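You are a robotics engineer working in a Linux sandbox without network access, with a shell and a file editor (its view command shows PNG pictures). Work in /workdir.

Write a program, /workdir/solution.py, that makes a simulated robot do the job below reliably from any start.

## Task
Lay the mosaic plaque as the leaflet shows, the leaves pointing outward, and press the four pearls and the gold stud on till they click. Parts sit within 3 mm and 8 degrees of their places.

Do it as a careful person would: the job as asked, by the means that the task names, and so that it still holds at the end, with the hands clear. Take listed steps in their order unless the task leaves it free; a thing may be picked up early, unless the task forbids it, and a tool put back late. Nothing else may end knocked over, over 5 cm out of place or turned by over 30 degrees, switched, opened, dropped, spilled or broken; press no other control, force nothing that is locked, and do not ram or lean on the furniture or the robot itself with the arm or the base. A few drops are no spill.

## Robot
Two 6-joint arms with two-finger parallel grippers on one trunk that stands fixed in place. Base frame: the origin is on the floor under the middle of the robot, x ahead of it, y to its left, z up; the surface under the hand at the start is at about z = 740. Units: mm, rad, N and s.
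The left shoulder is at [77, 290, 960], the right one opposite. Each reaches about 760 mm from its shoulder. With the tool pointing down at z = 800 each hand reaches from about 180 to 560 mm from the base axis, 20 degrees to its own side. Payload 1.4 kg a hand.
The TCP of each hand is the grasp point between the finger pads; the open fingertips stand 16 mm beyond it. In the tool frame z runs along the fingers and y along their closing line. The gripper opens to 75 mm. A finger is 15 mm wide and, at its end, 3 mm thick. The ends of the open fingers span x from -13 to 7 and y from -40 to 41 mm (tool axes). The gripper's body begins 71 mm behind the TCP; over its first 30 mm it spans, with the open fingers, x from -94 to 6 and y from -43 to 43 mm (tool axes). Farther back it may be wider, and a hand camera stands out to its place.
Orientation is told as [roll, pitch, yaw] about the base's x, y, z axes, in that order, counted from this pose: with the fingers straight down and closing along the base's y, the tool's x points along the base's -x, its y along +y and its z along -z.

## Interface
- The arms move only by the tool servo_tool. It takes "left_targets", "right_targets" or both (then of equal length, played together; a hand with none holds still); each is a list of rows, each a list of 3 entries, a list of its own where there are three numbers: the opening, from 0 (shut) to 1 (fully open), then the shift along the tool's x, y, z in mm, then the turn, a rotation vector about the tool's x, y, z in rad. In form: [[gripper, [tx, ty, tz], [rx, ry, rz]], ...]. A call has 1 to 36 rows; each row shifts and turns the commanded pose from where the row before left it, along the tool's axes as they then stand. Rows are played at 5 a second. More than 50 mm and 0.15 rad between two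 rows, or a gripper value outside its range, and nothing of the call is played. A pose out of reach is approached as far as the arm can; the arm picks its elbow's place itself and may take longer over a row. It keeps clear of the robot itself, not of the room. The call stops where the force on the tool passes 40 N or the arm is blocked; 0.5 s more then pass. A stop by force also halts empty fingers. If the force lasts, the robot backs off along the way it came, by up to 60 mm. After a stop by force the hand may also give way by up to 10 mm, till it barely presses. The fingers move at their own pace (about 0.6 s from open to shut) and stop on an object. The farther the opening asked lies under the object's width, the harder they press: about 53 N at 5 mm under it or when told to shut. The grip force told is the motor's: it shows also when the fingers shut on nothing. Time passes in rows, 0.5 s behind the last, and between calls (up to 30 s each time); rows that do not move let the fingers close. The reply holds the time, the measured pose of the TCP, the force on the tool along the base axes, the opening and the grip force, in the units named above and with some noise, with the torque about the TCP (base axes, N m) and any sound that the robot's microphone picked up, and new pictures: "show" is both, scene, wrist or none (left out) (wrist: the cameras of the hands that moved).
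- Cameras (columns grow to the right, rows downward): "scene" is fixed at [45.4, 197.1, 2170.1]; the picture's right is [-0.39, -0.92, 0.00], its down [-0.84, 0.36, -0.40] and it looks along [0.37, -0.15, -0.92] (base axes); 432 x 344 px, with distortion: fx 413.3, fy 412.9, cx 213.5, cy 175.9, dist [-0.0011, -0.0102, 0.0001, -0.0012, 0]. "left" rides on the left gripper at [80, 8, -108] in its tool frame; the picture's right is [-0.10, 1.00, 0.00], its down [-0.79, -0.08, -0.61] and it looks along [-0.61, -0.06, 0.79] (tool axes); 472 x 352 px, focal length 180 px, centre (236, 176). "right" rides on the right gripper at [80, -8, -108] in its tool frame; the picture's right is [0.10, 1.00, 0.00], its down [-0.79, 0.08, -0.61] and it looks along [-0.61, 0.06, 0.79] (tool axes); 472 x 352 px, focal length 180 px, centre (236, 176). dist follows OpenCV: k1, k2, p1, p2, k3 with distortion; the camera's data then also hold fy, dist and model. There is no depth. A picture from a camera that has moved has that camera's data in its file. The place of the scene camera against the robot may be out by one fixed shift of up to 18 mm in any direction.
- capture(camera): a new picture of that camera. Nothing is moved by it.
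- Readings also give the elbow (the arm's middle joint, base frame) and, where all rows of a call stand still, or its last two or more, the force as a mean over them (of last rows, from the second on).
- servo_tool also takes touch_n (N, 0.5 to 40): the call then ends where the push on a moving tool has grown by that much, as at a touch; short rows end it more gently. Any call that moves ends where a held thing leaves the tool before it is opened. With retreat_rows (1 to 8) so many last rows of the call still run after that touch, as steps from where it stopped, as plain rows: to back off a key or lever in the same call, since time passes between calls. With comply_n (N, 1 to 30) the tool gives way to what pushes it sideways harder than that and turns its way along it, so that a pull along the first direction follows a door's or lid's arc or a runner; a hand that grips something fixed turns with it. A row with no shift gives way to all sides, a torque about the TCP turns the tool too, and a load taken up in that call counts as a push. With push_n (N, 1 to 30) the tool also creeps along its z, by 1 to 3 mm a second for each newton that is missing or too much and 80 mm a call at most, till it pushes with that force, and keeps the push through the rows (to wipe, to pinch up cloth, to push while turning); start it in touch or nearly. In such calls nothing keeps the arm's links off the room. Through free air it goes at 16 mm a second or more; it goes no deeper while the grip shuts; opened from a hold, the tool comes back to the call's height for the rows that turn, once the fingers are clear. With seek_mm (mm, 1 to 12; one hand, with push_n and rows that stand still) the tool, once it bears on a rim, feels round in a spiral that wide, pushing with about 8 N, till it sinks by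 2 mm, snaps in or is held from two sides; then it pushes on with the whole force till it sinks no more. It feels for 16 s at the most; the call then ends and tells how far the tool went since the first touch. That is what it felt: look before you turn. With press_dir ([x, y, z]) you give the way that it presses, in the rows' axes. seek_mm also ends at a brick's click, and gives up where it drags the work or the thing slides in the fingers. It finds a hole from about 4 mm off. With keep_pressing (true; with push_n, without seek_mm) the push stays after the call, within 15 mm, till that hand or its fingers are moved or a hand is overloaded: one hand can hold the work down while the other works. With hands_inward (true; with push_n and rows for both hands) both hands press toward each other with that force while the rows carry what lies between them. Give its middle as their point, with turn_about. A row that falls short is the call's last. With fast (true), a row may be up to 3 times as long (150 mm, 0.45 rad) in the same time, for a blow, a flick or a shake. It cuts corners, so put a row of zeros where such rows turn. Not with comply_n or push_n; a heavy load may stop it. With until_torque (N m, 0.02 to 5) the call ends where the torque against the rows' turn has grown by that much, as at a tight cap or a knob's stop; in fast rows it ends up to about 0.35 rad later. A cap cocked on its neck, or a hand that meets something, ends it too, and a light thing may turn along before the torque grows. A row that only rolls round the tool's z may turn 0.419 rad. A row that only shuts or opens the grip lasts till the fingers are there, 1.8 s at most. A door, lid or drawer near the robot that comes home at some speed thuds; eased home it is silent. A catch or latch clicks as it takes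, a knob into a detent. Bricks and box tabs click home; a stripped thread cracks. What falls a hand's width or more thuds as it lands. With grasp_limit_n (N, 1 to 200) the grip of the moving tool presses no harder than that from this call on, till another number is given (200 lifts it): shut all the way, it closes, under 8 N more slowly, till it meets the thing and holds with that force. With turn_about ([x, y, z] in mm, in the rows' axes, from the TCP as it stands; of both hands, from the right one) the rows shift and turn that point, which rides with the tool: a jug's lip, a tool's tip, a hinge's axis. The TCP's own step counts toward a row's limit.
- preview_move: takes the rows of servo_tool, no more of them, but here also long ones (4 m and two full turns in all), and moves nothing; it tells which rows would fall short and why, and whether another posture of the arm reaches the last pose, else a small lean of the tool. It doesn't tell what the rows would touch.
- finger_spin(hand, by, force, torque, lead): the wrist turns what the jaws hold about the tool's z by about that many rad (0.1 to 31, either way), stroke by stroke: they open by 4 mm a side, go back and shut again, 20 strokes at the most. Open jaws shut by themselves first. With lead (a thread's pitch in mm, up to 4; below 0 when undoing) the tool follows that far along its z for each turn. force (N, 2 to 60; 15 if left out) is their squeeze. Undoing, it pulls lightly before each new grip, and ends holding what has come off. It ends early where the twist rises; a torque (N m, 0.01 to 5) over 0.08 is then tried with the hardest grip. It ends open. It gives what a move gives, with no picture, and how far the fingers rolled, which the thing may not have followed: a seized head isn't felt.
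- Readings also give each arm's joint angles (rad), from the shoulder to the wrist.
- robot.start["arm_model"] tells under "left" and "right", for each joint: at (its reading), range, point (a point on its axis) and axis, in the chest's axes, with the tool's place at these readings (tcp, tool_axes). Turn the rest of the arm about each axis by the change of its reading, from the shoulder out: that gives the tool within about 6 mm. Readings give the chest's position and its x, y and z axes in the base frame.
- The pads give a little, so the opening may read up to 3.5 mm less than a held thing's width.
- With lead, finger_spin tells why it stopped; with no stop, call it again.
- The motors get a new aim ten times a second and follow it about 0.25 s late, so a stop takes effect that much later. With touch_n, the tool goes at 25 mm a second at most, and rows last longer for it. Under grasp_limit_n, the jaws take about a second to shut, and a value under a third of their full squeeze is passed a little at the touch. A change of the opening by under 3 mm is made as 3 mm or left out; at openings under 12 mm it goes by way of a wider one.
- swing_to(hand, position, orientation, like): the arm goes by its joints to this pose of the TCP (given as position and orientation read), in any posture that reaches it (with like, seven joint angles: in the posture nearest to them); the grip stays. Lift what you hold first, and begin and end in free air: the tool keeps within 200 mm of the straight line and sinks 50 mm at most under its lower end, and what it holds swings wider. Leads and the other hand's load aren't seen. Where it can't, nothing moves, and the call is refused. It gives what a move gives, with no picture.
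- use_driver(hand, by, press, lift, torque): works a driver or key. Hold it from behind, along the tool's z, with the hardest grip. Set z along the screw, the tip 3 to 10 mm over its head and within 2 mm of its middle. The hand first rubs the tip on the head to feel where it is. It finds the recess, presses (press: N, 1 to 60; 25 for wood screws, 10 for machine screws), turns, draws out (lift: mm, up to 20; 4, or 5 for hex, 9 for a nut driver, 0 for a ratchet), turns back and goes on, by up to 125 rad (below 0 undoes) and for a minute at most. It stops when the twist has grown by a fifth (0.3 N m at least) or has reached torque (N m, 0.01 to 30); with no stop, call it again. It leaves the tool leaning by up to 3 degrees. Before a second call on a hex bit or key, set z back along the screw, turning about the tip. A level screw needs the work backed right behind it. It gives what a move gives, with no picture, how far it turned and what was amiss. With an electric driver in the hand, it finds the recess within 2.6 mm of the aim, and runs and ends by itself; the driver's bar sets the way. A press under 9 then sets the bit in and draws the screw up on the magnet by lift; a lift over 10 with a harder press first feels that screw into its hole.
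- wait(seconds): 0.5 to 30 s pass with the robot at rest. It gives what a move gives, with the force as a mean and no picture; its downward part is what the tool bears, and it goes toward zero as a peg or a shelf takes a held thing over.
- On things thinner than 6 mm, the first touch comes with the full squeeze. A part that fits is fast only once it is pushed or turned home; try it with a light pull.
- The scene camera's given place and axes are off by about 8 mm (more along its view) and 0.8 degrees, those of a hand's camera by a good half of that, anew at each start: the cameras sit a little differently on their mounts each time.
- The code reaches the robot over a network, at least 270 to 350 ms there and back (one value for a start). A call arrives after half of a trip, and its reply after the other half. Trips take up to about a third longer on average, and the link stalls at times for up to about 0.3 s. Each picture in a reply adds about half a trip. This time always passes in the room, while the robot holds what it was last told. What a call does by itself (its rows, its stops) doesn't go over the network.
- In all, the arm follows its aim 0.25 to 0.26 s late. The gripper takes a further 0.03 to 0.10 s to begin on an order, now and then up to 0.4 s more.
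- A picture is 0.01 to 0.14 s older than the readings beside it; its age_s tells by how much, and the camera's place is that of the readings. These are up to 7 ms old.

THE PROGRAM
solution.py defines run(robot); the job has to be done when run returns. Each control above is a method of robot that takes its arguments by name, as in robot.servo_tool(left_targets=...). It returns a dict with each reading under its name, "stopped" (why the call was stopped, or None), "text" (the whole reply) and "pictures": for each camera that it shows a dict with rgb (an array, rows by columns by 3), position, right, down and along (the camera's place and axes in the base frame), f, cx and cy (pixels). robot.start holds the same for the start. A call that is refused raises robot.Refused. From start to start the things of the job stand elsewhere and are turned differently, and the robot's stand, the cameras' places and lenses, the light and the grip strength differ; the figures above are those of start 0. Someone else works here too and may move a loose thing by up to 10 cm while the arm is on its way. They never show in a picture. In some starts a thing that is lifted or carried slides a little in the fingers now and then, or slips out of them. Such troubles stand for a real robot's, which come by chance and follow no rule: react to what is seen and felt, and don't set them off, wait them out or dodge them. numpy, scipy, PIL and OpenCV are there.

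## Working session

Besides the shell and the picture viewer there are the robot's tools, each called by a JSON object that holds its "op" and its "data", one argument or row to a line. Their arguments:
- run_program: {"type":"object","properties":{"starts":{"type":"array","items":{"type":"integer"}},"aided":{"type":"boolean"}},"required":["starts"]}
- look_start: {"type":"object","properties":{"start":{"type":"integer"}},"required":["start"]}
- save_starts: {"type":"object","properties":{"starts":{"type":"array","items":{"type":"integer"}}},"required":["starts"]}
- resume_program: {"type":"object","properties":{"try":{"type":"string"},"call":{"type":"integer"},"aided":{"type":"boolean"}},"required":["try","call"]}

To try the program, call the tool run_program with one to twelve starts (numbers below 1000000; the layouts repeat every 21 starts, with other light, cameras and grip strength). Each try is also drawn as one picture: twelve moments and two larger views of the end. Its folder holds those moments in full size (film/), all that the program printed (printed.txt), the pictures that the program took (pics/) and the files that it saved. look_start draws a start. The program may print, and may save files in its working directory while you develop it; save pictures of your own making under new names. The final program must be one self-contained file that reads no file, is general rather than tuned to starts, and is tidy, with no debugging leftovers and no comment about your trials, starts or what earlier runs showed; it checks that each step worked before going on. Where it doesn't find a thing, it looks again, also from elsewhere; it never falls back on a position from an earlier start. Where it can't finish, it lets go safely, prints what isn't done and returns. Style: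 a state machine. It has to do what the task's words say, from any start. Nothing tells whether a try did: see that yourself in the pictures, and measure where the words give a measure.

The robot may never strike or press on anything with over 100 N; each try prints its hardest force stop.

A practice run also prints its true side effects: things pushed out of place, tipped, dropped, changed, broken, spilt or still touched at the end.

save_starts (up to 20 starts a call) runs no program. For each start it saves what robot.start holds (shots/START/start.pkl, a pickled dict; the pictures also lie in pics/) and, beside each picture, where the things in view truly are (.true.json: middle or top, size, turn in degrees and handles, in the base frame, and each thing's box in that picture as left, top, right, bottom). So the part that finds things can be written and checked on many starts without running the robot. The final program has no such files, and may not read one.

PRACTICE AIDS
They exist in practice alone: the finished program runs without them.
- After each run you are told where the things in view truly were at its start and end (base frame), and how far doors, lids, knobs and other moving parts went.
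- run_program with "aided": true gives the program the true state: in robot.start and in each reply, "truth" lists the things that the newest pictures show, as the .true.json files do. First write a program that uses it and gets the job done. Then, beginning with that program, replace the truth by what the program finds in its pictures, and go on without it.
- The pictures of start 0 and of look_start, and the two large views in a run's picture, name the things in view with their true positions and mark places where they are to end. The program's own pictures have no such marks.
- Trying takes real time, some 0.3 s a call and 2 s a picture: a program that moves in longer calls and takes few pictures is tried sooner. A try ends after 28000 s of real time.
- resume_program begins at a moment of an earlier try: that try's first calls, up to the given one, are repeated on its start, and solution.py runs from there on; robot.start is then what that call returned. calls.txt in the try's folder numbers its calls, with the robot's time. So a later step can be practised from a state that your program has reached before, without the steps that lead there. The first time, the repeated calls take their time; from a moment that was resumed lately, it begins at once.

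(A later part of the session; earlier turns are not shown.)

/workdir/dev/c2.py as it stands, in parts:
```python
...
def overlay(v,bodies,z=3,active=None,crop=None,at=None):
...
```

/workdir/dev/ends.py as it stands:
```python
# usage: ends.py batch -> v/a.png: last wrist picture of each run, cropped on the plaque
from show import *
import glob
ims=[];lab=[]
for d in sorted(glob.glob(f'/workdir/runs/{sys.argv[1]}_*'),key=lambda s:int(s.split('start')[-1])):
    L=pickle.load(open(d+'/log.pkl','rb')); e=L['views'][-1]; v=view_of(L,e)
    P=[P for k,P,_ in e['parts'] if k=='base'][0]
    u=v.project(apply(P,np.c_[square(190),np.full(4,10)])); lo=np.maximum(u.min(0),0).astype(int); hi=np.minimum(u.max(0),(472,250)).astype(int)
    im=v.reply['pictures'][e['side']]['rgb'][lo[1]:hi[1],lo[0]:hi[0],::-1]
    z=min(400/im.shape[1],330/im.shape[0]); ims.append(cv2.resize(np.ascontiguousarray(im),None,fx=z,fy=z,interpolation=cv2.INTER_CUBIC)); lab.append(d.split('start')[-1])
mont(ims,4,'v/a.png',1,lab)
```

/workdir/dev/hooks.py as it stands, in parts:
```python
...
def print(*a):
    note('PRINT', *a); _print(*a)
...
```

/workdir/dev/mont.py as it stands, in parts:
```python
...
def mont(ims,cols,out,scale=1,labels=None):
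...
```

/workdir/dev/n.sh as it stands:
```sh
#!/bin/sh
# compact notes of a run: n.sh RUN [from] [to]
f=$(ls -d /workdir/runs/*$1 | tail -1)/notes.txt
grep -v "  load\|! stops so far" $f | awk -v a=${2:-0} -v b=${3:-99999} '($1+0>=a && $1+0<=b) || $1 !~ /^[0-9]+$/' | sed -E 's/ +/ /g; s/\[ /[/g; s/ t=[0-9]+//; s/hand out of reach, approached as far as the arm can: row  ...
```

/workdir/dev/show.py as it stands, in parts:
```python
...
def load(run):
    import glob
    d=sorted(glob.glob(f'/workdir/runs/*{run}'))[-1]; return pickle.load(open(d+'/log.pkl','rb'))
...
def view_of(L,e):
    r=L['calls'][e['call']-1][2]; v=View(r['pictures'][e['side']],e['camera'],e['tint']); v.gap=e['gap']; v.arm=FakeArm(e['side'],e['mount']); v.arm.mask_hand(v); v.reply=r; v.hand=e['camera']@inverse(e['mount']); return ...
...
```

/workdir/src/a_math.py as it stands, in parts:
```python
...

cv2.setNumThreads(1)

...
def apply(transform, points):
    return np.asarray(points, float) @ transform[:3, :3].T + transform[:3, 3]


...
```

```bash
cd /workdir; sed -i 's/^cv2.setNumThreads(1)$/cv2.setNumThreads(1)\n/' src/a_math.py; ./build.sh dev/hooks.py; head -22 solution.py; df -h /workdir | tail -1
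```

```text
"""Lays the mosaic plaque: lattice, pearls, pegged tile, daisies, leaves, clovers and the gold stud.

The parts are found by fitting their shapes to the hand cameras' pictures. One filter follows their poses together
with the errors of both arms. Each part is picked, lowered into its seat with a light hand (pearls and stud are then
pressed till they click), and checked. The state machine is the class Job, at the end of the file.
"""

import copy

import cv2
import numpy as np
from scipy.spatial.transform import Rotation

cv2.setNumThreads(1)


# ---------------------------------------------------------------------------
# Poses: 4 x 4 matrices, in mm and rad
# ---------------------------------------------------------------------------

UP = np.array([0.0, 0.0, 1.0])
DOWN_AXES = np.diag([-1.0, 1.0, -1.0])
/dev/vda        252G   12G   70G  15% /
```

{"op": "run_program", "data": {
  "starts": [105,107,109,110,112,113,114,116,119,121,123,124]
}}

```text
start 105: the program ran to its end; ended at 1182 s after 234 calls; force stops 0; side effects: none; picture: runs/029_start105/film.png
truly, at the start (base frame, mm): plaque base middle [494.0, 46.0, 755.0], turned -89.0 degrees; mosaic lattice middle [595.0, 290.0, 762.0], turned -90.0 degrees; daisy tile middle [419.0, -119.0, 754.0], turned 130.0 degrees; daisy tile middle [461.0, -283.0, 756.0], turned 0.0 degrees; daisy tile middle [704.0, -292.0, 753.0], turned 47.0 degrees; daisy tile middle [593.0, -151.0, 756.0], turned -7.0 degrees; leaf tile middle [286.0, -273.0, 748.0], turned 44.0 degrees; leaf tile middle [527.0, -349.0, 756.0], turned -92.0 degrees; leaf tile middle [593.0, -283.0, 756.0], turned -85.0 degrees; leaf tile middle [659.0, -217.0, 756.0], turned -95.0 degrees; clover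 tile middle [461.0, -217.0, 756.0], turned -84.0 degrees; clover tile middle [403.0, -364.0, 748.0], turned -62.0 degrees; clover tile middle [693.0, -106.0, 753.0], turned 46.0 degrees; clover tile middle [664.0, -390.0, 755.0], turned 114.0 degrees; pegged tile middle [527.0, -283.0, 760.0], turned -91.0 degrees; corner pearl middle [478.0, 376.0, 755.0], turned 25.0 degrees
truly, at the end (base frame, mm): plaque base middle [494.0, 46.0, 755.0], turned -89.0 degrees; mosaic lattice middle [494.0, 46.0, 760.0], turned -89.0 degrees; daisy tile middle [464.0, 75.0, 766.0], turned -89.0 degrees; daisy tile middle [465.0, 16.0, 766.0], turned 1.0 degrees; daisy tile middle [523.0, 76.0, 766.0], turned -179.0 degrees; daisy tile middle [524.0, 17.0, 766.0], turned 1.0 degrees; leaf tile middle [434.0, 45.0, 766.0], turned 91.0 degrees; leaf tile middle [495.0, -13.0, 766.0], turned -179.0 degrees; leaf tile middle [553.0, 47.0, 766.0], turned -89.0 degrees; leaf tile middle [493.0, 105.0, 766.0], turned 1.0 degrees; clover tile middle [435.0, -14.0, 766.0], turned -89.0 degrees; clover tile middle [554.0, -12.0, 766.0], turned 1.0 degrees; clover tile middle [552.0, 107.0, 766.0], turned 91.0 degrees; clover tile middle [433.0, 105.0, 766.0], turned -89.0 degrees; pegged tile middle [495.0, 46.0, 770.0], turned -89.0 degrees; corner pearl middle [413.0, -37.0, 771.0], turned -23.0 degrees
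The plaque is laid.
calls 234 views 177 cpu 88

start 107: the program ran to its end; ended at 1151 s after 225 calls; force stops 0; side effects: none; picture: runs/029_start107/film.png
truly, at the start (base frame, mm): plaque base middle [407.0, 136.0, 755.0], turned 102.0 degrees; mosaic lattice middle [545.0, 390.0, 762.0], turned -90.0 degrees; daisy tile middle [477.0, -117.0, 756.0], turned 7.0 degrees; daisy tile middle [411.0, -183.0, 756.0], turned 0.0 degrees; daisy tile middle [596.0, -265.0, 756.0], turned -4.0 degrees; daisy tile middle [543.0, -51.0, 756.0], turned -7.0 degrees; leaf tile middle [368.0, -43.0, 754.0], turned -149.0 degrees; leaf tile middle [493.0, -257.0, 756.0], turned -83.0 degrees; leaf tile middle [543.0, -183.0, 756.0], turned -85.0 degrees; leaf tile middle [624.0, -109.0, 756.0], turned -164.0 degrees; clover tile middle [275.0, -126.0, 748.0], turned -139.0 degrees; clover tile middle [411.0, -249.0, 756.0], turned -179.0 degrees; clover tile middle [477.0, -51.0, 756.0], turned -84.0 degrees; clover tile middle [543.0, -117.0, 756.0], turned 180.0 degrees; pegged tile middle [629.0, -187.0, 760.0], turned 104.0 degrees; corner pearl middle [428.0, 454.0, 755.0], turned -165.0 degrees
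truly, at the end (base frame, mm): plaque base middle [407.0, 136.0, 755.0], turned 102.0 degrees; mosaic lattice middle [406.0, 136.0, 760.0], turned -168.0 degrees; daisy tile middle [430.0, 171.0, 766.0], turned 12.0 degrees; daisy tile middle [384.0, 100.0, 766.0], turned 12.0 degrees; daisy tile middle [371.0, 158.0, 766.0], turned 12.0 degrees; daisy tile middle [442.0, 112.0, 766.0], turned 12.0 degrees; leaf tile middle [349.0, 123.0, 766.0], turned 102.0 degrees; leaf tile middle [465.0, 148.0, 766.0], turned -78.0 degrees; leaf tile middle [394.0, 194.0, 766.0], turned 12.0 degrees; leaf tile middle [419.0, 77.0, 766.0], turned -168.0 degrees; clover tile middle [452.0, 206.0, 766.0], turned -78.0 degrees; clover tile middle [336.0, 181.0, 766.0], turned -168.0 degrees; clover tile middle [361.0, 65.0, 766.0], turned -78.0 degrees; clover tile middle [477.0, 89.0, 766.0], turned -168.0 degrees; pegged tile middle [406.0, 135.0, 770.0], turned 102.0 degrees; corner pearl middle [504.0, 72.0, 771.0], turned 101.0 degrees
grasp: the left arm stopped: stopped in row 7 (left hand): the held thing left the tool; the commanded pose is now the measured one
grasp: the fingers do not get down beside the pearl
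The plaque is laid.
calls 225 views 170 cpu 90

start 109: the program ran to its end; ended at 1250 s after 246 calls; force stops 0; side effects: none; picture: runs/029_start109/film.png
truly, at the start (base frame, mm): plaque base middle [502.0, 73.0, 755.0], turned -90.0 degrees; mosaic lattice middle [597.0, 346.0, 762.0], turned -88.0 degrees; daisy tile middle [527.0, -167.0, 756.0], turned 7.0 degrees; daisy tile middle [461.0, -233.0, 756.0], turned 0.0 degrees; daisy tile middle [680.0, -311.0, 756.0], turned -16.0 degrees; daisy tile middle [598.0, -73.0, 756.0], turned -97.0 degrees; leaf tile middle [284.0, -197.0, 748.0], turned 149.0 degrees; leaf tile middle [576.0, -324.0, 756.0], turned 116.0 degrees; leaf tile middle [593.0, -233.0, 756.0], turned -85.0 degrees; leaf tile middle [659.0, -167.0, 756.0], turned -95.0 degrees; clover tile middle [427.0, -143.0, 756.0], turned -30.0 degrees; clover tile middle [461.0, -299.0, 756.0], turned -179.0 degrees; clover tile middle [684.0, -77.0, 756.0], turned -50.0 degrees; clover tile middle [593.0, -167.0, 756.0], turned 180.0 degrees; pegged tile middle [527.0, -233.0, 760.0], turned -91.0 degrees; corner pearl middle [457.0, 418.0, 755.0], turned -178.0 degrees
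truly, at the end (base frame, mm): plaque base middle [502.0, 73.0, 755.0], turned -90.0 degrees; mosaic lattice middle [501.0, 73.0, 760.0], turned 180.0 degrees; daisy tile middle [472.0, 103.0, 766.0], turned 0.0 degrees; daisy tile middle [472.0, 43.0, 766.0], turned 0.0 degrees; daisy tile middle [531.0, 103.0, 766.0], turned 0.0 degrees; daisy tile middle [531.0, 43.0, 766.0], turned -90.0 degrees; leaf tile middle [561.0, 73.0, 766.0], turned -90.0 degrees; leaf tile middle [442.0, 73.0, 766.0], turned 90.0 degrees; leaf tile middle [501.0, 132.0, 766.0], turned 0.0 degrees; leaf tile middle [501.0, 14.0, 766.0], turned 180.0 degrees; clover tile middle [442.0, 14.0, 766.0], turned 0.0 degrees; clover tile middle [442.0, 133.0, 766.0], turned -90.0 degrees; clover tile middle [561.0, 133.0, 766.0], turned -1.0 degrees; clover tile middle [560.0, 14.0, 766.0], turned 180.0 degrees; pegged tile middle [501.0, 73.0, 770.0], turned -90.0 degrees; corner pearl middle [583.0, -9.0, 771.0], turned 131.0 degrees
The plaque is laid.
calls 246 views 183 cpu 96

start 110: the program ran to its end; ended at 1297 s after 261 calls; force stops 0; side effects: none; picture: runs/029_start110/film.png
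truly, at the start (base frame, mm): plaque base middle [415.0, -10.0, 755.0], turned -179.0 degrees; mosaic lattice middle [545.0, 240.0, 762.0], turned -90.0 degrees; daisy tile middle [477.0, -267.0, 756.0], turned 7.0 degrees; daisy tile middle [411.0, -333.0, 756.0], turned 0.0 degrees; daisy tile middle [525.0, -411.0, 756.0], turned 46.0 degrees; daisy tile middle [624.0, -432.0, 756.0], turned -93.0 degrees; leaf tile middle [259.0, -191.0, 748.0], turned 117.0 degrees; leaf tile middle [655.0, -346.0, 753.0], turned -109.0 degrees; leaf tile middle [543.0, -333.0, 756.0], turned -85.0 degrees; leaf tile middle [627.0, -261.0, 756.0], turned -84.0 degrees; clover tile middle [411.0, -267.0, 756.0], turned -84.0 degrees; clover tile middle [395.0, -423.0, 756.0], turned 135.0 degrees; clover tile middle [477.0, -201.0, 756.0], turned -84.0 degrees; clover tile middle [543.0, -267.0, 756.0], turned 180.0 degrees; pegged tile middle [338.0, -314.0, 752.0], turned -179.0 degrees; corner pearl middle [408.0, 318.0, 755.0], turned 180.0 degrees
truly, at the end (base frame, mm): plaque base middle [415.0, -10.0, 755.0], turned -179.0 degrees; mosaic lattice middle [416.0, -9.0, 760.0], turned -89.0 degrees; daisy tile middle [386.0, -40.0, 766.0], turned 1.0 degrees; daisy tile middle [446.0, -39.0, 766.0], turned 1.0 degrees; daisy tile middle [444.0, 21.0, 766.0], turned 91.0 degrees; daisy tile middle [385.0, 19.0, 766.0], turned 1.0 degrees; leaf tile middle [417.0, -69.0, 766.0], turned -179.0 degrees; leaf tile middle [356.0, -11.0, 766.0], turned 91.0 degrees; leaf tile middle [475.0, -8.0, 766.0], turned -89.0 degrees; leaf tile middle [414.0, 50.0, 766.0], turned 1.0 degrees; clover tile middle [357.0, -70.0, 766.0], turned 1.0 degrees; clover tile middle [476.0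, -68.0, 766.0], turned -179.0 degrees; clover tile middle [474.0, 51.0, 766.0], turned -89.0 degrees; clover tile middle [355.0, 49.0, 766.0], turned -179.0 degrees; pegged tile middle [415.0, -9.0, 770.0], turned -179.0 degrees; corner pearl middle [496.0, 74.0, 771.0], turned 140.0 degrees
insert: the leaf does not go in
The plaque is laid.
calls 261 views 194 cpu 106

start 112: the program ran to its end; ended at 1239 s after 248 calls; force stops 0; side effects: none; picture: runs/029_start112/film.png
truly, at the start (base frame, mm): plaque base middle [394.0, 47.0, 755.0], turned -3.0 degrees; mosaic lattice middle [597.0, 287.0, 762.0], turned -89.0 degrees; daisy tile middle [527.0, -217.0, 756.0], turned 7.0 degrees; daisy tile middle [386.0, -312.0, 748.0], turned 112.0 degrees; daisy tile middle [593.0, -349.0, 756.0], turned 8.0 degrees; daisy tile middle [625.0, -143.0, 756.0], turned 87.0 degrees; leaf tile middle [317.0, -124.0, 748.0], turned 51.0 degrees; leaf tile middle [681.0, -295.0, 756.0], turned -105.0 degrees; leaf tile middle [593.0, -283.0, 756.0], turned -85.0 degrees; leaf tile middle [692.0, -216.0, 756.0], turned -71.0 degrees; clover tile middle [344.0, -237.0, 748.0], turned 170.0 degrees; clover tile middle [501.0, -358.0, 756.0], turned -122.0 degrees; clover tile middle [527.0, -151.0, 756.0], turned -84.0 degrees; clover tile middle [593.0, -217.0, 756.0], turned 180.0 degrees; pegged tile middle [527.0, -283.0, 760.0], turned -91.0 degrees; corner pearl middle [473.0, 375.0, 755.0], turned -106.0 degrees
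truly, at the end (base frame, mm): plaque base middle [394.0, 47.0, 755.0], turned -3.0 degrees; mosaic lattice middle [394.0, 47.0, 760.0], turned -93.0 degrees; daisy tile middle [422.0, 16.0, 766.0], turned -3.0 degrees; daisy tile middle [365.0, 78.0, 766.0], turned 87.0 degrees; daisy tile middle [425.0, 75.0, 766.0], turned 87.0 degrees; daisy tile middle [363.0, 19.0, 766.0], turned 87.0 degrees; leaf tile middle [334.0, 50.0, 766.0], turned 87.0 degrees; leaf tile middle [453.0, 44.0, 766.0], turned -93.0 degrees; leaf tile middle [391.0, -12.0, 766.0], turned 177.0 degrees; clover tile middle [331.0, -9.0, 766.0], turned 177.0 degrees; clover tile middle [450.0, -15.0, 766.0], turned -93.0 degrees; clover tile middle [337.0, 109.0, 766.0], turned -93.0 degrees; clover tile middle [456.0, 104.0, 766.0], turned 177.0 degrees; pegged tile middle [393.0, 47.0, 770.0], turned -2.0 degrees; corner pearl middle [479.0, 125.0, 771.0], turned 146.0 degrees; corner pearl middle [308.0, -31.0, 771.0], turned 69.0 degrees
approach: the pearl is not where it was
insert: the daisy seems to have slipped
release: a daisy tile does not sit in its cell
insert: the leaf does not go in
grasp: the leaf has gone out of sight
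The plaque is laid.
calls 248 views 185 cpu 91

start 113: the program ran to its end; ended at 1494 s after 294 calls; force stops 0; side effects: none; picture: runs/029_start113/film.png
truly, at the start (base frame, mm): plaque base middle [451.0, 148.0, 755.0], turned -8.0 degrees; mosaic lattice middle [545.0, 390.0, 762.0], turned -90.0 degrees; daisy tile middle [477.0, -117.0, 756.0], turned 7.0 degrees; daisy tile middle [337.0, -244.0, 748.0], turned -25.0 degrees; daisy tile middle [543.0, -249.0, 756.0], turned 8.0 degrees; daisy tile middle [543.0, -51.0, 756.0], turned -7.0 degrees; leaf tile middle [244.0, -68.0, 748.0], turned 65.0 degrees; leaf tile middle [477.0, -249.0, 756.0], turned -92.0 degrees; leaf tile middle [543.0, -183.0, 756.0], turned -85.0 degrees; leaf tile middle [609.0, -117.0, 756.0], turned -95.0 degrees; clover tile middle [406.0, -81.0, 756.0], turned -180.0 degrees; clover tile middle [411.0, -249.0, 756.0], turned -179.0 degrees; clover tile middle [427.0, -11.0, 755.0], turned 167.0 degrees; clover tile middle [543.0, -117.0, 756.0], turned 180.0 degrees; pegged tile middle [634.0, -254.0, 760.0], turned 62.0 degrees; corner pearl middle [429.0, 467.0, 755.0], turned 45.0 degrees
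truly, at the end (base frame, mm): plaque base middle [451.0, 148.0, 755.0], turned -8.0 degrees; mosaic lattice middle [451.0, 148.0, 760.0], turned 172.0 degrees; daisy tile middle [484.0, 173.0, 766.0], turned 83.0 degrees; daisy tile middle [426.0, 181.0, 766.0], turned -8.0 degrees; daisy tile middle [477.0, 115.0, 766.0], turned 82.0 degrees; daisy tile middle [418.0, 122.0, 766.0], turned -8.0 degrees; leaf tile middle [443.0, 89.0, 766.0], turned 172.0 degrees; leaf tile middle [392.0, 156.0, 766.0], turned 82.0 degrees; leaf tile middle [459.0, 207.0, 766.0], turned -8.0 degrees; leaf tile middle [510.0, 140.0, 766.0], turned -98.0 degrees; clover tile middle [518.0, 199.0, 766.0], turned 172.0 degrees; clover tile middle [502.0, 81.0, 766.0], turned 172.0 degrees; clover tile middle [400.0, 215.0, 766.0], turned 172.0 degrees; clover tile middle [384.0, 97.0, 766.0], turned 172.0 degrees; pegged tile middle [452.0, 148.0, 770.0], turned 82.0 degrees; corner pearl middle [522.0, 56.0, 771.0], turned -12.0 degrees
carry: the right arm stopped: out of reach
carry: the right arm stopped: out of reach
The plaque is laid.
calls 294 views 210 cpu 128

start 114: the program ran to its end; ended at 1081 s after 213 calls; force stops 0; side effects: none; picture: runs/029_start114/film.png
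truly, at the start (base frame, mm): plaque base middle [440.0, 33.0, 755.0], turned 178.0 degrees; mosaic lattice middle [587.0, 287.0, 762.0], turned -91.0 degrees; daisy tile middle [536.0, -218.0, 756.0], turned 8.0 degrees; daisy tile middle [472.0, -286.0, 756.0], turned 2.0 degrees; daisy tile middle [595.0, -370.0, 756.0], turned 174.0 degrees; daisy tile middle [607.0, -128.0, 756.0], turned 74.0 degrees; leaf tile middle [352.0, -150.0, 748.0], turned -48.0 degrees; leaf tile middle [677.0, -313.0, 756.0], turned 35.0 degrees; leaf tile middle [386.0, -273.0, 748.0], turned 133.0 degrees; leaf tile middle [668.0, -215.0, 756.0], turned -94.0 degrees; clover tile middle [470.0, -220.0, 756.0], turned -83.0 degrees; clover tile middle [513.0, -363.0, 756.0], turned 52.0 degrees; clover tile middle [535.0, -152.0, 756.0], turned -82.0 degrees; clover tile middle [602.0, -217.0, 756.0], turned -179.0 degrees; pegged tile middle [396.0, -356.0, 752.0], turned -176.0 degrees; corner pearl middle [451.0, 366.0, 755.0], turned 179.0 degrees
truly, at the end (base frame, mm): plaque base middle [440.0, 33.0, 755.0], turned 178.0 degrees; mosaic lattice middle [440.0, 33.0, 760.0], turned -2.0 degrees; daisy tile middle [469.0, 2.0, 766.0], turned -2.0 degrees; daisy tile middle [409.0, 4.0, 766.0], turned -2.0 degrees; daisy tile middle [412.0, 64.0, 766.0], turned -92.0 degrees; daisy tile middle [471.0, 61.0, 766.0], turned 88.0 degrees; leaf tile middle [442.0, 92.0, 766.0], turned -2.0 degrees; leaf tile middle [381.0, 35.0, 766.0], turned 88.0 degrees; leaf tile middle [438.0, -27.0, 766.0], turned 178.0 degrees; leaf tile middle [499.0, 31.0, 766.0], turned -92.0 degrees; clover tile middle [383.0, 94.0, 766.0], turned -92.0 degrees; clover tile middle [497.0, -29.0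, 766.0], turned 88.0 degrees; clover tile middle [378.0, -24.0, 766.0], turned -92.0 degrees; clover tile middle [502.0, 90.0, 766.0], turned 178.0 degrees; pegged tile middle [440.0, 33.0, 770.0], turned -93.0 degrees; corner pearl middle [525.0, 112.0, 771.0], turned 148.0 degrees
The plaque is laid.
calls 213 views 162 cpu 85

start 116: the program ran to its end; ended at 1094 s after 215 calls; force stops 0; side effects: none; picture: runs/029_start116/film.png
truly, at the start (base frame, mm): plaque base middle [457.0, 35.0, 755.0], turned 102.0 degrees; mosaic lattice middle [595.0, 290.0, 762.0], turned -90.0 degrees; daisy tile middle [527.0, -217.0, 756.0], turned 7.0 degrees; daisy tile middle [461.0, -283.0, 756.0], turned 0.0 degrees; daisy tile middle [641.0, -372.0, 756.0], turned -49.0 degrees; daisy tile middle [593.0, -151.0, 756.0], turned -7.0 degrees; leaf tile middle [456.0, -200.0, 756.0], turned -94.0 degrees; leaf tile middle [549.0, -351.0, 756.0], turned 95.0 degrees; leaf tile middle [593.0, -283.0, 756.0], turned -85.0 degrees; leaf tile middle [668.0, -208.0, 756.0], turned 38.0 degrees; clover tile middle [333.0, -140.0, 748.0], turned -26.0 degrees; clover tile middle [448.0, -361.0, 756.0], turned 176.0 degrees; clover tile middle [527.0, -151.0, 756.0], turned -84.0 degrees; clover tile middle [593.0, -217.0, 756.0], turned 180.0 degrees; pegged tile middle [527.0, -283.0, 760.0], turned -91.0 degrees; corner pearl middle [458.0, 368.0, 755.0], turned 180.0 degrees
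truly, at the end (base frame, mm): plaque base middle [457.0, 35.0, 755.0], turned 102.0 degrees; mosaic lattice middle [456.0, 35.0, 760.0], turned -78.0 degrees; daisy tile middle [433.0, -1.0, 766.0], turned 12.0 degrees; daisy tile middle [421.0, 57.0, 766.0], turned 12.0 degrees; daisy tile middle [479.0, 70.0, 766.0], turned 12.0 degrees; daisy tile middle [491.0, 12.0, 766.0], turned 12.0 degrees; leaf tile middle [444.0, 93.0, 766.0], turned 12.0 degrees; leaf tile middle [469.0, -24.0, 766.0], turned -168.0 degrees; leaf tile middle [514.0, 47.0, 766.0], turned -78.0 degrees; leaf tile middle [398.0, 22.0, 766.0], turned 102.0 degrees; clover tile middle [501.0, 105.0, 766.0], turned 12.0 degrees; clover tile middle [410.0, -36.0, 766.0], turned -78.0 degrees; clover tile middle [385.0, 80.0, 766.0], turned -78.0 degrees; clover tile middle [526.0, -11.0, 766.0], turned -168.0 degrees; pegged tile middle [456.0, 35.0, 770.0], turned -78.0 degrees; corner pearl middle [393.0, -62.0, 771.0], turned 112.0 degrees
insert: the daisy seems to have slipped
The plaque is laid.
calls 215 views 163 cpu 87

start 119: the program ran to its end; ended at 1067 s after 214 calls; force stops 0; side effects: none; picture: runs/029_start119/film.png
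truly, at the start (base frame, mm): plaque base middle [501.0, 28.0, 755.0], turned -8.0 degrees; mosaic lattice middle [595.0, 290.0, 762.0], turned -90.0 degrees; daisy tile middle [527.0, -217.0, 756.0], turned 7.0 degrees; daisy tile middle [386.0, -290.0, 748.0], turned -106.0 degrees; daisy tile middle [591.0, -321.0, 756.0], turned -3.0 degrees; daisy tile middle [593.0, -151.0, 756.0], turned -7.0 degrees; leaf tile middle [461.0, -151.0, 756.0], turned -178.0 degrees; leaf tile middle [527.0, -349.0, 756.0], turned -92.0 degrees; leaf tile middle [688.0, -370.0, 756.0], turned 12.0 degrees; leaf tile middle [659.0, -217.0, 756.0], turned -95.0 degrees; clover tile middle [332.0, -172.0, 748.0], turned 87.0 degrees; clover tile middle [413.0, -360.0, 753.0], turned 174.0 degrees; clover tile middle [527.0, -151.0, 756.0], turned -84.0 degrees; clover tile middle [593.0, -217.0, 756.0], turned 180.0 degrees; pegged tile middle [527.0, -283.0, 760.0], turned -91.0 degrees; corner pearl middle [458.0, 368.0, 755.0], turned 180.0 degrees
truly, at the end (base frame, mm): plaque base middle [501.0, 28.0, 755.0], turned -8.0 degrees; mosaic lattice middle [502.0, 28.0, 760.0], turned 172.0 degrees; daisy tile middle [468.0, 3.0, 766.0], turned -8.0 degrees; daisy tile middle [535.0, 53.0, 766.0], turned -8.0 degrees; daisy tile middle [476.0, 62.0, 766.0], turned 82.0 degrees; daisy tile middle [527.0, -6.0, 766.0], turned -8.0 degrees; leaf tile middle [493.0, -31.0, 766.0], turned 172.0 degrees; leaf tile middle [560.0, 20.0, 766.0], turned -98.0 degrees; leaf tile middle [443.0, 37.0, 766.0], turned 82.0 degrees; leaf tile middle [510.0, 87.0, 766.0], turned -8.0 degrees; clover tile middle [569.0, 79.0, 766.0], turned 82.0 degrees; clover tile middle [552.0, -39.0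, 766.0], turned 172.0 degrees; clover tile middle [434.0, -22.0, 766.0], turned -98.0 degrees; clover tile middle [451.0, 96.0, 766.0], turned 172.0 degrees; pegged tile middle [502.0, 28.0, 770.0], turned -98.0 degrees; corner pearl middle [595.0, 97.0, 771.0], turned 140.0 degrees
The plaque is laid.
calls 214 views 164 cpu 84

start 121: the program ran to its end; ended at 1383 s after 275 calls; force stops 0; side effects: none; picture: runs/029_start121/film.png
truly, at the start (base frame, mm): plaque base middle [409.0, 102.0, 755.0], turned 180.0 degrees; mosaic lattice middle [595.0, 340.0, 762.0], turned -90.0 degrees; daisy tile middle [527.0, -167.0, 756.0], turned 7.0 degrees; daisy tile middle [701.0, -233.0, 754.0], turned -83.0 degrees; daisy tile middle [451.0, -309.0, 756.0], turned -7.0 degrees; daisy tile middle [675.0, -342.0, 754.0], turned 141.0 degrees; leaf tile middle [327.0, -80.0, 748.0], turned 112.0 degrees; leaf tile middle [527.0, -299.0, 756.0], turned -92.0 degrees; leaf tile middle [626.0, -248.0, 756.0], turned 168.0 degrees; leaf tile middle [659.0, -167.0, 756.0], turned -95.0 degrees; clover tile middle [461.0, -167.0, 756.0], turned -84.0 degrees; clover tile middle [391.0, -217.0, 748.0], turned 92.0 degrees; clover tile middle [566.0, -98.0, 756.0], turned -98.0 degrees; clover tile middle [593.0, -167.0, 756.0], turned 180.0 degrees; pegged tile middle [527.0, -233.0, 760.0], turned -91.0 degrees; corner pearl middle [458.0, 418.0, 755.0], turned 180.0 degrees
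truly, at the end (base frame, mm): plaque base middle [409.0, 102.0, 755.0], turned 180.0 degrees; mosaic lattice middle [409.0, 102.0, 760.0], turned 180.0 degrees; daisy tile middle [439.0, 72.0, 766.0], turned 0.0 degrees; daisy tile middle [439.0, 131.0, 766.0], turned 90.0 degrees; daisy tile middle [379.0, 72.0, 766.0], turned 0.0 degrees; daisy tile middle [380.0, 132.0, 766.0], turned 0.0 degrees; leaf tile middle [409.0, 42.0, 766.0], turned 180.0 degrees; leaf tile middle [469.0, 102.0, 766.0], turned -90.0 degrees; leaf tile middle [350.0, 102.0, 766.0], turned 90.0 degrees; leaf tile middle [409.0, 161.0, 766.0], turned 0.0 degrees; clover tile middle [349.0, 43.0, 766.0], turned -90.0 degrees; clover tile middle [468.0, 161.0, 766.0], turned 90.0 degrees; clover tile middle [468.0, 42.0, 766.0], turned -90.0 degrees; clover tile middle [350.0, 161.0, 766.0], turned 180.0 degrees; pegged tile middle [409.0, 103.0, 770.0], turned -90.0 degrees; corner pearl middle [327.0, 20.0, 771.0], turned 72.0 degrees
press: the stud did not click on
The plaque is laid.
calls 275 views 201 cpu 103

start 123: the program ran to its end; ended at 1501 s after 297 calls; force stops 0; side effects: none; picture: runs/029_start123/film.png
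truly, at the start (base frame, mm): plaque base middle [461.0, 48.0, 755.0], turned -3.0 degrees; mosaic lattice middle [590.0, 287.0, 762.0], turned -89.0 degrees; daisy tile middle [527.0, -217.0, 756.0], turned 7.0 degrees; daisy tile middle [444.0, -245.0, 756.0], turned -163.0 degrees; daisy tile middle [607.0, -374.0, 756.0], turned 15.0 degrees; daisy tile middle [603.0, -126.0, 756.0], turned 124.0 degrees; leaf tile middle [461.0, -151.0, 756.0], turned -178.0 degrees; leaf tile middle [527.0, -349.0, 756.0], turned -92.0 degrees; leaf tile middle [705.0, -288.0, 753.0], turned 154.0 degrees; leaf tile middle [659.0, -217.0, 756.0], turned -95.0 degrees; clover tile middle [355.0, -129.0, 748.0], turned -34.0 degrees; clover tile middle [391.0, -369.0, 748.0], turned -170.0 degrees; clover tile middle [527.0, -151.0, 756.0], turned -84.0 degrees; clover tile middle [593.0, -217.0, 756.0], turned 180.0 degrees; pegged tile middle [527.0, -283.0, 760.0], turned -91.0 degrees; corner pearl middle [468.0, 373.0, 755.0], turned 49.0 degrees
truly, at the end (base frame, mm): plaque base middle [462.0, 48.0, 755.0], turned -3.0 degrees; mosaic lattice middle [461.0, 48.0, 760.0], turned -93.0 degrees; daisy tile middle [490.0, 17.0, 766.0], turned -3.0 degrees; daisy tile middle [433.0, 79.0, 766.0], turned -93.0 degrees; daisy tile middle [431.0, 20.0, 766.0], turned 87.0 degrees; daisy tile middle [493.0, 76.0, 766.0], turned 177.0 degrees; leaf tile middle [459.0, -11.0, 766.0], turned 177.0 degrees; leaf tile middle [464.0, 107.0, 766.0], turned -3.0 degrees; leaf tile middle [402.0, 51.0, 766.0], turned 87.0 degrees; leaf tile middle [521.0, 45.0, 766.0], turned -93.0 degrees; clover tile middle [523.0, 105.0, 766.0], turned -3.0 degrees; clover tile middle [518.0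, -14.0, 766.0], turned -93.0 degrees; clover tile middle [400.0, -9.0, 766.0], turned -93.0 degrees; clover tile middle [405.0, 110.0, 766.0], turned 177.0 degrees; pegged tile middle [461.0, 48.0, 770.0], turned -93.0 degrees; corner pearl middle [547.0, 126.0, 771.0], turned 21.0 degrees
insert: the daisy seems to have slipped
insert: the daisy seems to have slipped
press: the stud did not click on
The plaque is laid.
calls 297 views 214 cpu 124

start 124: the program ran to its end; ended at 1436 s after 285 calls; force stops 0; side effects: none; picture: runs/029_start124/film.png
truly, at the start (base frame, mm): plaque base middle [466.0, 135.0, 755.0], turned 173.0 degrees; mosaic lattice middle [549.0, 382.0, 762.0], turned -91.0 degrees; daisy tile middle [477.0, -117.0, 756.0], turned 7.0 degrees; daisy tile middle [343.0, -185.0, 748.0], turned -22.0 degrees; daisy tile middle [543.0, -249.0, 756.0], turned 8.0 degrees; daisy tile middle [541.0, -37.0, 756.0], turned 86.0 degrees; leaf tile middle [411.0, -51.0, 756.0], turned -178.0 degrees; leaf tile middle [477.0, -249.0, 756.0], turned -92.0 degrees; leaf tile middle [543.0, -183.0, 756.0], turned -85.0 degrees; leaf tile middle [609.0, -117.0, 756.0], turned -95.0 degrees; clover tile middle [252.0, -52.0, 748.0], turned -166.0 degrees; clover tile middle [342.0, -266.0, 748.0], turned 167.0 degrees; clover tile middle [477.0, -51.0, 756.0], turned -84.0 degrees; clover tile middle [543.0, -117.0, 756.0], turned 180.0 degrees; pegged tile middle [649.0, -265.0, 759.0], turned -165.0 degrees; corner pearl middle [413.0, 461.0, 755.0], turned 179.0 degrees
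truly, at the end (base frame, mm): plaque base middle [466.0, 135.0, 755.0], turned 173.0 degrees; mosaic lattice middle [465.0, 136.0, 760.0], turned 173.0 degrees; daisy tile middle [499.0, 161.0, 766.0], turned -7.0 degrees; daisy tile middle [440.0, 169.0, 766.0], turned -7.0 degrees; daisy tile middle [433.0, 110.0, 766.0], turned 83.0 degrees; daisy tile middle [492.0, 102.0, 766.0], turned 83.0 degrees; leaf tile middle [525.0, 128.0, 766.0], turned -97.0 degrees; leaf tile middle [473.0, 194.0, 766.0], turned -7.0 degrees; leaf tile middle [407.0, 143.0, 766.0], turned 83.0 degrees; leaf tile middle [459.0, 76.0, 766.0], turned 173.0 degrees; clover tile middle [414.0, 202.0, 766.0], turned 83.0 degrees; clover tile middle [518.0, 69.0, 766.0], turned 173.0 degrees; clover tile middle [532.0, 187.0, 766.0], turned -97.0 degrees; clover tile middle [400.0, 84.0, 766.0], turned 173.0 degrees; pegged tile middle [465.0, 136.0, 770.0], turned -97.0 degrees; corner pearl middle [557.0, 207.0, 771.0], turned 146.0 degrees
press: the stud did not click on
The plaque is laid.
calls 285 views 199 cpu 102
```

```bash
cd /workdir; python3 dev/ends.py 029; grep -c -i "snap" runs/029_start*/notes.txt; grep -i "pop" runs/029_start*/notes.txt; for r in 121 123 124; do echo == $r; W=1200 dev/n.sh 029_start$r | grep "stud:"; done; echo; W=900 dev/n.sh 029_start112 | grep "PRINT"
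```

```text
runs/029_start105/notes.txt:5
runs/029_start107/notes.txt:5
runs/029_start109/notes.txt:5
runs/029_start110/notes.txt:5
runs/029_start112/notes.txt:5
runs/029_start113/notes.txt:5
runs/029_start114/notes.txt:5
runs/029_start116/notes.txt:5
runs/029_start119/notes.txt:5
runs/029_start121/notes.txt:5
runs/029_start123/notes.txt:5
runs/029_start124/notes.txt:5
== 121
219 stud: examin>220 {221 review stud [628. -75. 756.] k0 m0.10 }
221 stud: examin>221 {222 review stud [628. -75. 756.] k0 m0.15 }
222 stud: examin>222 {223 review stud [628. -75. 756.] k0 m0.30 }
223 stud: approa>223 {224 review stud [628. -75. 756.] k0 m0.32 } grasp>224 carry>226 insert>227 {230 lower 0 [0.9 -0.2 3.3 0.2]} press>231 {236 PRINT press: the stud did not click on} recove>236 carry>238 set_do>238
241 stud: find_d>241
241 stud: examin>241 {242 review stud [328. -116. 742.] k12 m0.40 }
242 stud: approa>242 {243 review stud [325. -119. 747.] k12 m0.65 } grasp>243 carry>245 set_do>245
248 stud: find_d>248
248 stud: approa>248 {249 review stud [345. -105. 750.] k2 m0.39 }
249 stud: approa>249 {250 review stud [344. -105. 750.] k2 m0.49 } grasp>250 carry>252 set_do>252
255 stud: find_d>255
255 stud: examin<256 {258 review stud [346. -94. 744.] k0 m0.16 }
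258 stud: examin<258 {260 review stud [347. -100. 748.] k0 m0.25 }
260 stud: approa<260 {261 review stud [347. -100. 748.] k0 m0.35 } grasp<261 carry<265 insert<266 {268 lower 0 [-0.2 0.8 5.5 0.2]} {271 lower 1 [0.2 0.2 0. 0. ]} press<271 {272 ! heard: snap} releas<273
274 stud: finish<274 {275 PRINT The plaque is laid.} {275 PRINT calls 275 views 201 cpu 103}
== 123
202 stud: examin>202 {203 review stud [666. -150. 756.] k0 m0.13 }
203 stud: examin>203 {204 review stud [666. -150. 756.] k0 m0.19 }
204 stud: examin>204 {205 review stud [666. -150. 756.] k0 m0.22 }
205 stud: approa>205 {206 review stud [666. -150. 756.] k0 m0.31 } grasp>206 carry>208 insert>209 {211 lower 0 [0.5 0.3 3.9 -0. ]} press>212 {217 PRINT press: the stud did not click on} recove>217 carry>219 set_do>219
222 stud: find_d>222
223 stud: approa>224 {226 review stud [292. 66. 749.] k14 m0.47 }
226 stud: approa<227 {228 review stud [292. 65. 749.] k14 m0.69 } grasp<228 carry<230 set_do<230
233 stud: find_d<233
233 stud: examin>234 {235 review stud [295. -36. 753.] k21 m0.30 }
235 stud: approa<236 {237 review stud [295. -37. 748.] k21 m0.49 } grasp<237 carry<239 set_do<239
242 stud: find_d<242
242 stud: approa<242 {243 review stud [298. 50. 750.] k14 m0.38 }
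243 stud: approa<243 {244 review stud [298. 50. 750.] k14 m0.48 } grasp<244 carry<246 set_do<246
249 stud: find_d<249
249 stud: examin<249 {250 review stud [294. 14. 754.] k0 m0.15 }
250 stud: examin<250 {251 review stud [294. 14. 753.] k21 m0.01 NEW}
251 stud: examin<251 {252 review stud [294. 14. 747.] k0 m0.19 NEW}
252 stud: examin<252 {253 review stud [296. 12. 748.] k0 m0.03 }
253 stud: approa<253 {254 review stud [296. 12. 748.] k21 m0.09 NEW}
254 stud: approa>255 {257 review stud [294. 13. 748.] k21 m0.33 }
257 stud: approa>257 {259 review stud [294. 14. 748.] k21 m0.57 } grasp>259 carry>261 set_do>261
264 stud: find_d>264
264 stud: approa<265 {266 review stud [299. -51. 749.] k18 m0.36 }
266 stud: approa>267 {268 review stud [299. -51. 749.] k18 m0.48 } grasp>268 carry>270 set_do>270
273 stud: find_d>273
273 stud: examin<274 {275 review stud [299. 3. 737.] k8 m0.22 }
275 stud: approa>276 {277 review stud [299. -0. 750.] k8 m0.24 } grasp>277 carry>279 set_do>279
282 stud: find_d>282
282 stud: examin<283 {285 review stud [302. -92. 737.] k0 m0.25 }
285 stud: approa<285 {286 review stud [302. -93. 747.] k0 m0.32 } grasp<286 carry<288 insert<289 {292 lower 0 [0.2 0.3 -0. -0. ]} press<292 {294 ! heard: snap} releas<295
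296 stud: finish<296 {297 PRINT The plaque is laid.} {297 PRINT calls 297 views 214 cpu 124}
== 124
234 stud: examin>235 {236 review stud [666. -61. 747.] k21 m0.38 }
236 stud: approa>236 {237 review stud [666. -61. 747.] k21 m0.54 } grasp>237 carry>239 set_do>239
242 stud: find_d>242
242 stud: examin<243 {244 review stud [300. 1. 740.] k18 m0.29 }
244 stud: approa>245 {246 review stud [300. 2. 748.] k18 m0.29 } grasp>246 carry>248 set_do>248
251 stud: find_d>251
251 stud: examin<252 {254 review stud [297. -92. 739.] k0 m0.25 }
254 stud: approa<254 {255 review stud [298. -92. 747.] k0 m0.39 } grasp<255 carry<258 insert<259 {261 lower 0 [0.4 0.6 0.6 0. ]} press<261 {266 PRINT press: the stud did not click on} recove<266 carry<268 set_do<268
271 stud: find_d<271
271 stud: examin>272 {273 review stud [301. -1. 742.] k0 m0.28 }
273 stud: approa<274 {275 review stud [300. 1. 748.] k0 m0.43 } grasp<275 carry<277 insert<278 {280 lower 0 [0.2 -0.4 0.7 -0. ]} press<280 {282 ! heard: snap} releas<283
284 stud: finish<284 {285 PRINT The plaque is laid.} {285 PRINT calls 285 views 199 cpu 102}

58 pearl: approa<58 {59 review pearl [476. 372. 756.] k0 m0.24 } {59 PRINT approach: the pearl is not where it was} recove<59
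108 daisy: approa>108 grasp>109 carry>111 insert>112 {113 lower 0 [-0.7 -0.5 4. 0.2]} {115 PRINT insert: the daisy seems to have slipped} recove>115 carry>117 insert>118 {119 lower 0 [-5.4 4.1 -6.1 0. ]} releas>119 {120 sits da -0.50 29/19 z2.6 t5} {121 sits da -0.50 28/18 z5.3 t10} {122 sits da -0.50 30/19 z5.9 t8} {122 PRINT release: a daisy tile does not sit in its cell} recove>122
152 leaf: approa<153 grasp<155 carry<157 insert<158 {159 lower 0 [2.1 -1. 3.5 -0.2]} {162 lower 1 [2.1 0.1 3.7 0.9]} {165 lower 2 [1.2 -0.8 3.6 -0.8]} {168 lower 3 [1. 0.8 3.4 -0.3]} {171 lower 4 [2.8 -1.6 3.4 -0.1]} {172 PRINT insert: the leaf does not go in} recove<172 carry<174 set_do<174
183 leaf: approa>184 grasp>185 {188 PRINT grasp: the leaf has gone out of sight} recove>188
247 stud: finish>247 {248 PRINT The plaque is laid.} {248 PRINT calls 248 views 185 cpu 91}
```

View /workdir/v/a.png

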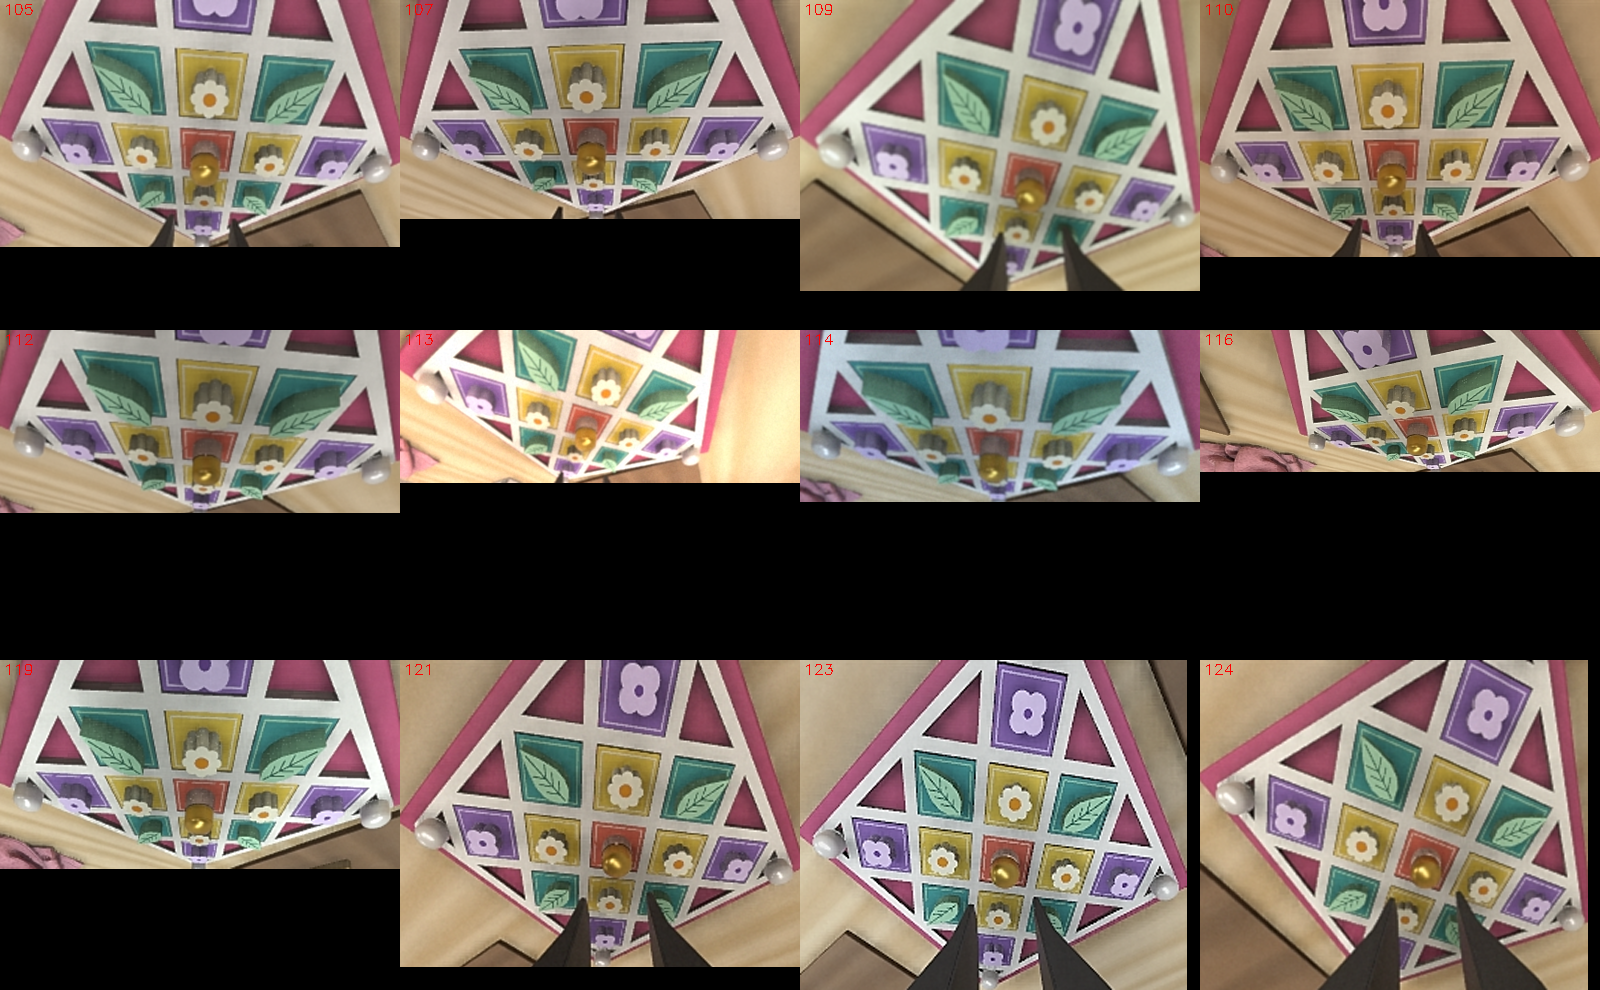

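```bash
cd /workdir/dev; cat > t99.py <<'E'
from show import *
ims=[];lab=[]
for r,calls in (('029_start121',range(226,238)),('029_start123',range(208,219)),('029_start124',range(257,268))):
    L=load(r); n=0
    for e in L['views']:
        if e['call'] in calls:
            v=view_of(L,e); ims.append(overlay(v,[],4,crop=260,at=apply(v.hand,[4,0,18]))); lab.append('%s %d %s'%(r[-3:],e['call'],e['state'])); n+=1
    while n%6: ims.append(ims[-1]*0); lab.append(''); n+=1
    for c in calls:
        _,kw,rep=L['calls'][c-1]; s='left' if 'left_targets' in kw else 'right'
        print(r,c,len(kw[s+'_targets']),np.array(rep[s+'_position']),np.degrees(rep[s+'_orientation']).round(),rep[s+'_ft_force'],rep[s+'_finger_gap'],rep.get('heard'))
mont(ims,6,'v/a.png',1,lab)
E
python3 t99.py
```

```text
029_start121 226 8 [617.2 -73.5 791.7] [  3. -31.  16.] [4.5, 2.1, -0.3] 17.5 None
029_start121 227 27 [399.4 103.3 825.9] [  3. -31.  41.] [-0.9, -1.6, -0.7] 17.5 None
029_start121 228 11 [399.7 105.1 820.8] [  3. -31.  41.] [-0.8, -2.6, 0.4] 17.5 None
029_start121 229 11 [398.3 103.9 817.7] [  4. -31.  41.] [-1.4, -2.2, 0.0] 17.5 None
029_start121 230 36 [399.5 104.3 808.6] [  3. -31.  41.] [-0.8, -1.4, 2.3] 17.5 None
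029_start121 231 1 [399.5 104.4 808.6] [  3. -31.  41.] [-1.3, -1.8, 2.4] 17.5 None
029_start121 232 9 [393.5 101.4 797. ] [  4. -30.  41.] [-4.4, -4.2, 15.2] 17.5 None
029_start121 233 9 [389.8  96.3 785.7] [  3. -28.  41.] [-0.8, -1.0, 17.0] 17.5 None
029_start121 234 9 [388.6  95.4 783.3] [  3. -27.  41.] [-3.3, -3.5, 23.0] 17.5 None
029_start121 235 9 [386.6  93.4 779.9] [  3. -27.  41.] [-2.1, -1.8, 26.4] 17.5 None
029_start121 236 10 [390.9  95.9 790.1] [  3. -28.  41.] [-1.5, -3.3, 0.5] 17.5 None
029_start121 237 4 [390.9  95.9 790.1] [  3. -28.  41.] [-2.0, -2.2, 0.6] 17.5 None
029_start123 208 7 [ 654.4 -146.4  787.6] [  2. -35.   5.] [11.9, 3.8, -3.0] 17.3 None
029_start123 209 27 [454.4  46.9 821.6] [  3. -35.  38.] [0.5, 0.7, 0.5] 17.3 None
029_start123 210 11 [453.6  46.8 814.8] [  3. -35.  38.] [-0.1, -0.5, -0.8] 17.3 None
029_start123 211 36 [453.3  48.6 806.1] [  3. -34.  38.] [-1.5, -0.4, 2.8] 17.3 None
029_start123 212 1 [453.4  48.6 806.1] [  3. -34.  38.] [-0.6, -1.0, 2.9] 17.3 None
029_start123 213 9 [451.9  49.2 800.9] [  3. -35.  38.] [-1.0, -2.7, 16.1] 17.3 None
029_start123 214 9 [451.1  48.5 798.5] [  4. -34.  38.] [-2.9, -1.2, 21.3] 17.3 None
029_start123 215 9 [442.   42.1 782.3] [  4. -32.  38.] [-2.0, -1.2, 23.3] 17.3 None
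029_start123 216 9 [438.4  39.5 775.7] [  4. -31.  38.] [-2.5, -2.1, 26.0] 17.3 None
029_start123 217 10 [444.4  41.6 788. ] [  3. -32.  38.] [-2.4, -1.4, 0.5] 17.3 None
029_start123 218 4 [444.4  41.6 788. ] [  3. -32.  38.] [-0.8, -1.1, -0.6] 17.3 None
029_start124 257 11 [ 304.2 -103.4  763. ] [  2.  -3. -56.] [-1.5, 1.6, -0.6] 33.0 None
029_start124 258 8 [ 303.7 -101.8  780.7] [  2.  -2. -56.] [0.3, -1.5, -0.4] 17.5 None
029_start124 259 27 [466.1 129.9 819.4] [  3.  -1. -25.] [-2.2, 0.7, 0.4] 17.5 None
029_start124 260 11 [466.2 130.3 814.2] [  3.  -0. -25.] [-1.5, 0.4, -0.3] 17.5 None
029_start124 261 36 [466.1 131.2 801.4] [  3.  -0. -25.] [2.1, -2.4, 2.0] 17.5 None
029_start124 262 9 [464.5 130.7 798.5] [  2.   0. -25.] [1.6, -0.5, 13.2] 17.4 None
029_start124 263 9 [456.6 134.1 787.8] [  2.   2. -25.] [1.2, -1.0, 14.0] 17.4 None
029_start124 264 9 [456.3 134.  786.8] [  2.   3. -25.] [1.5, 0.0, 18.4] 17.4 None
029_start124 265 9 [455.9 133.9 785.9] [  1.   3. -25.] [0.7, 0.3, 21.4] 17.4 None
029_start124 266 10 [457.4 134.7 791.2] [  2.   2. -25.] [-2.0, 2.5, 1.1] 17.4 None
029_start124 267 4 [457.4 134.6 791.2] [  2.   2. -25.] [-3.0, 2.0, 0.6] 17.4 None
```

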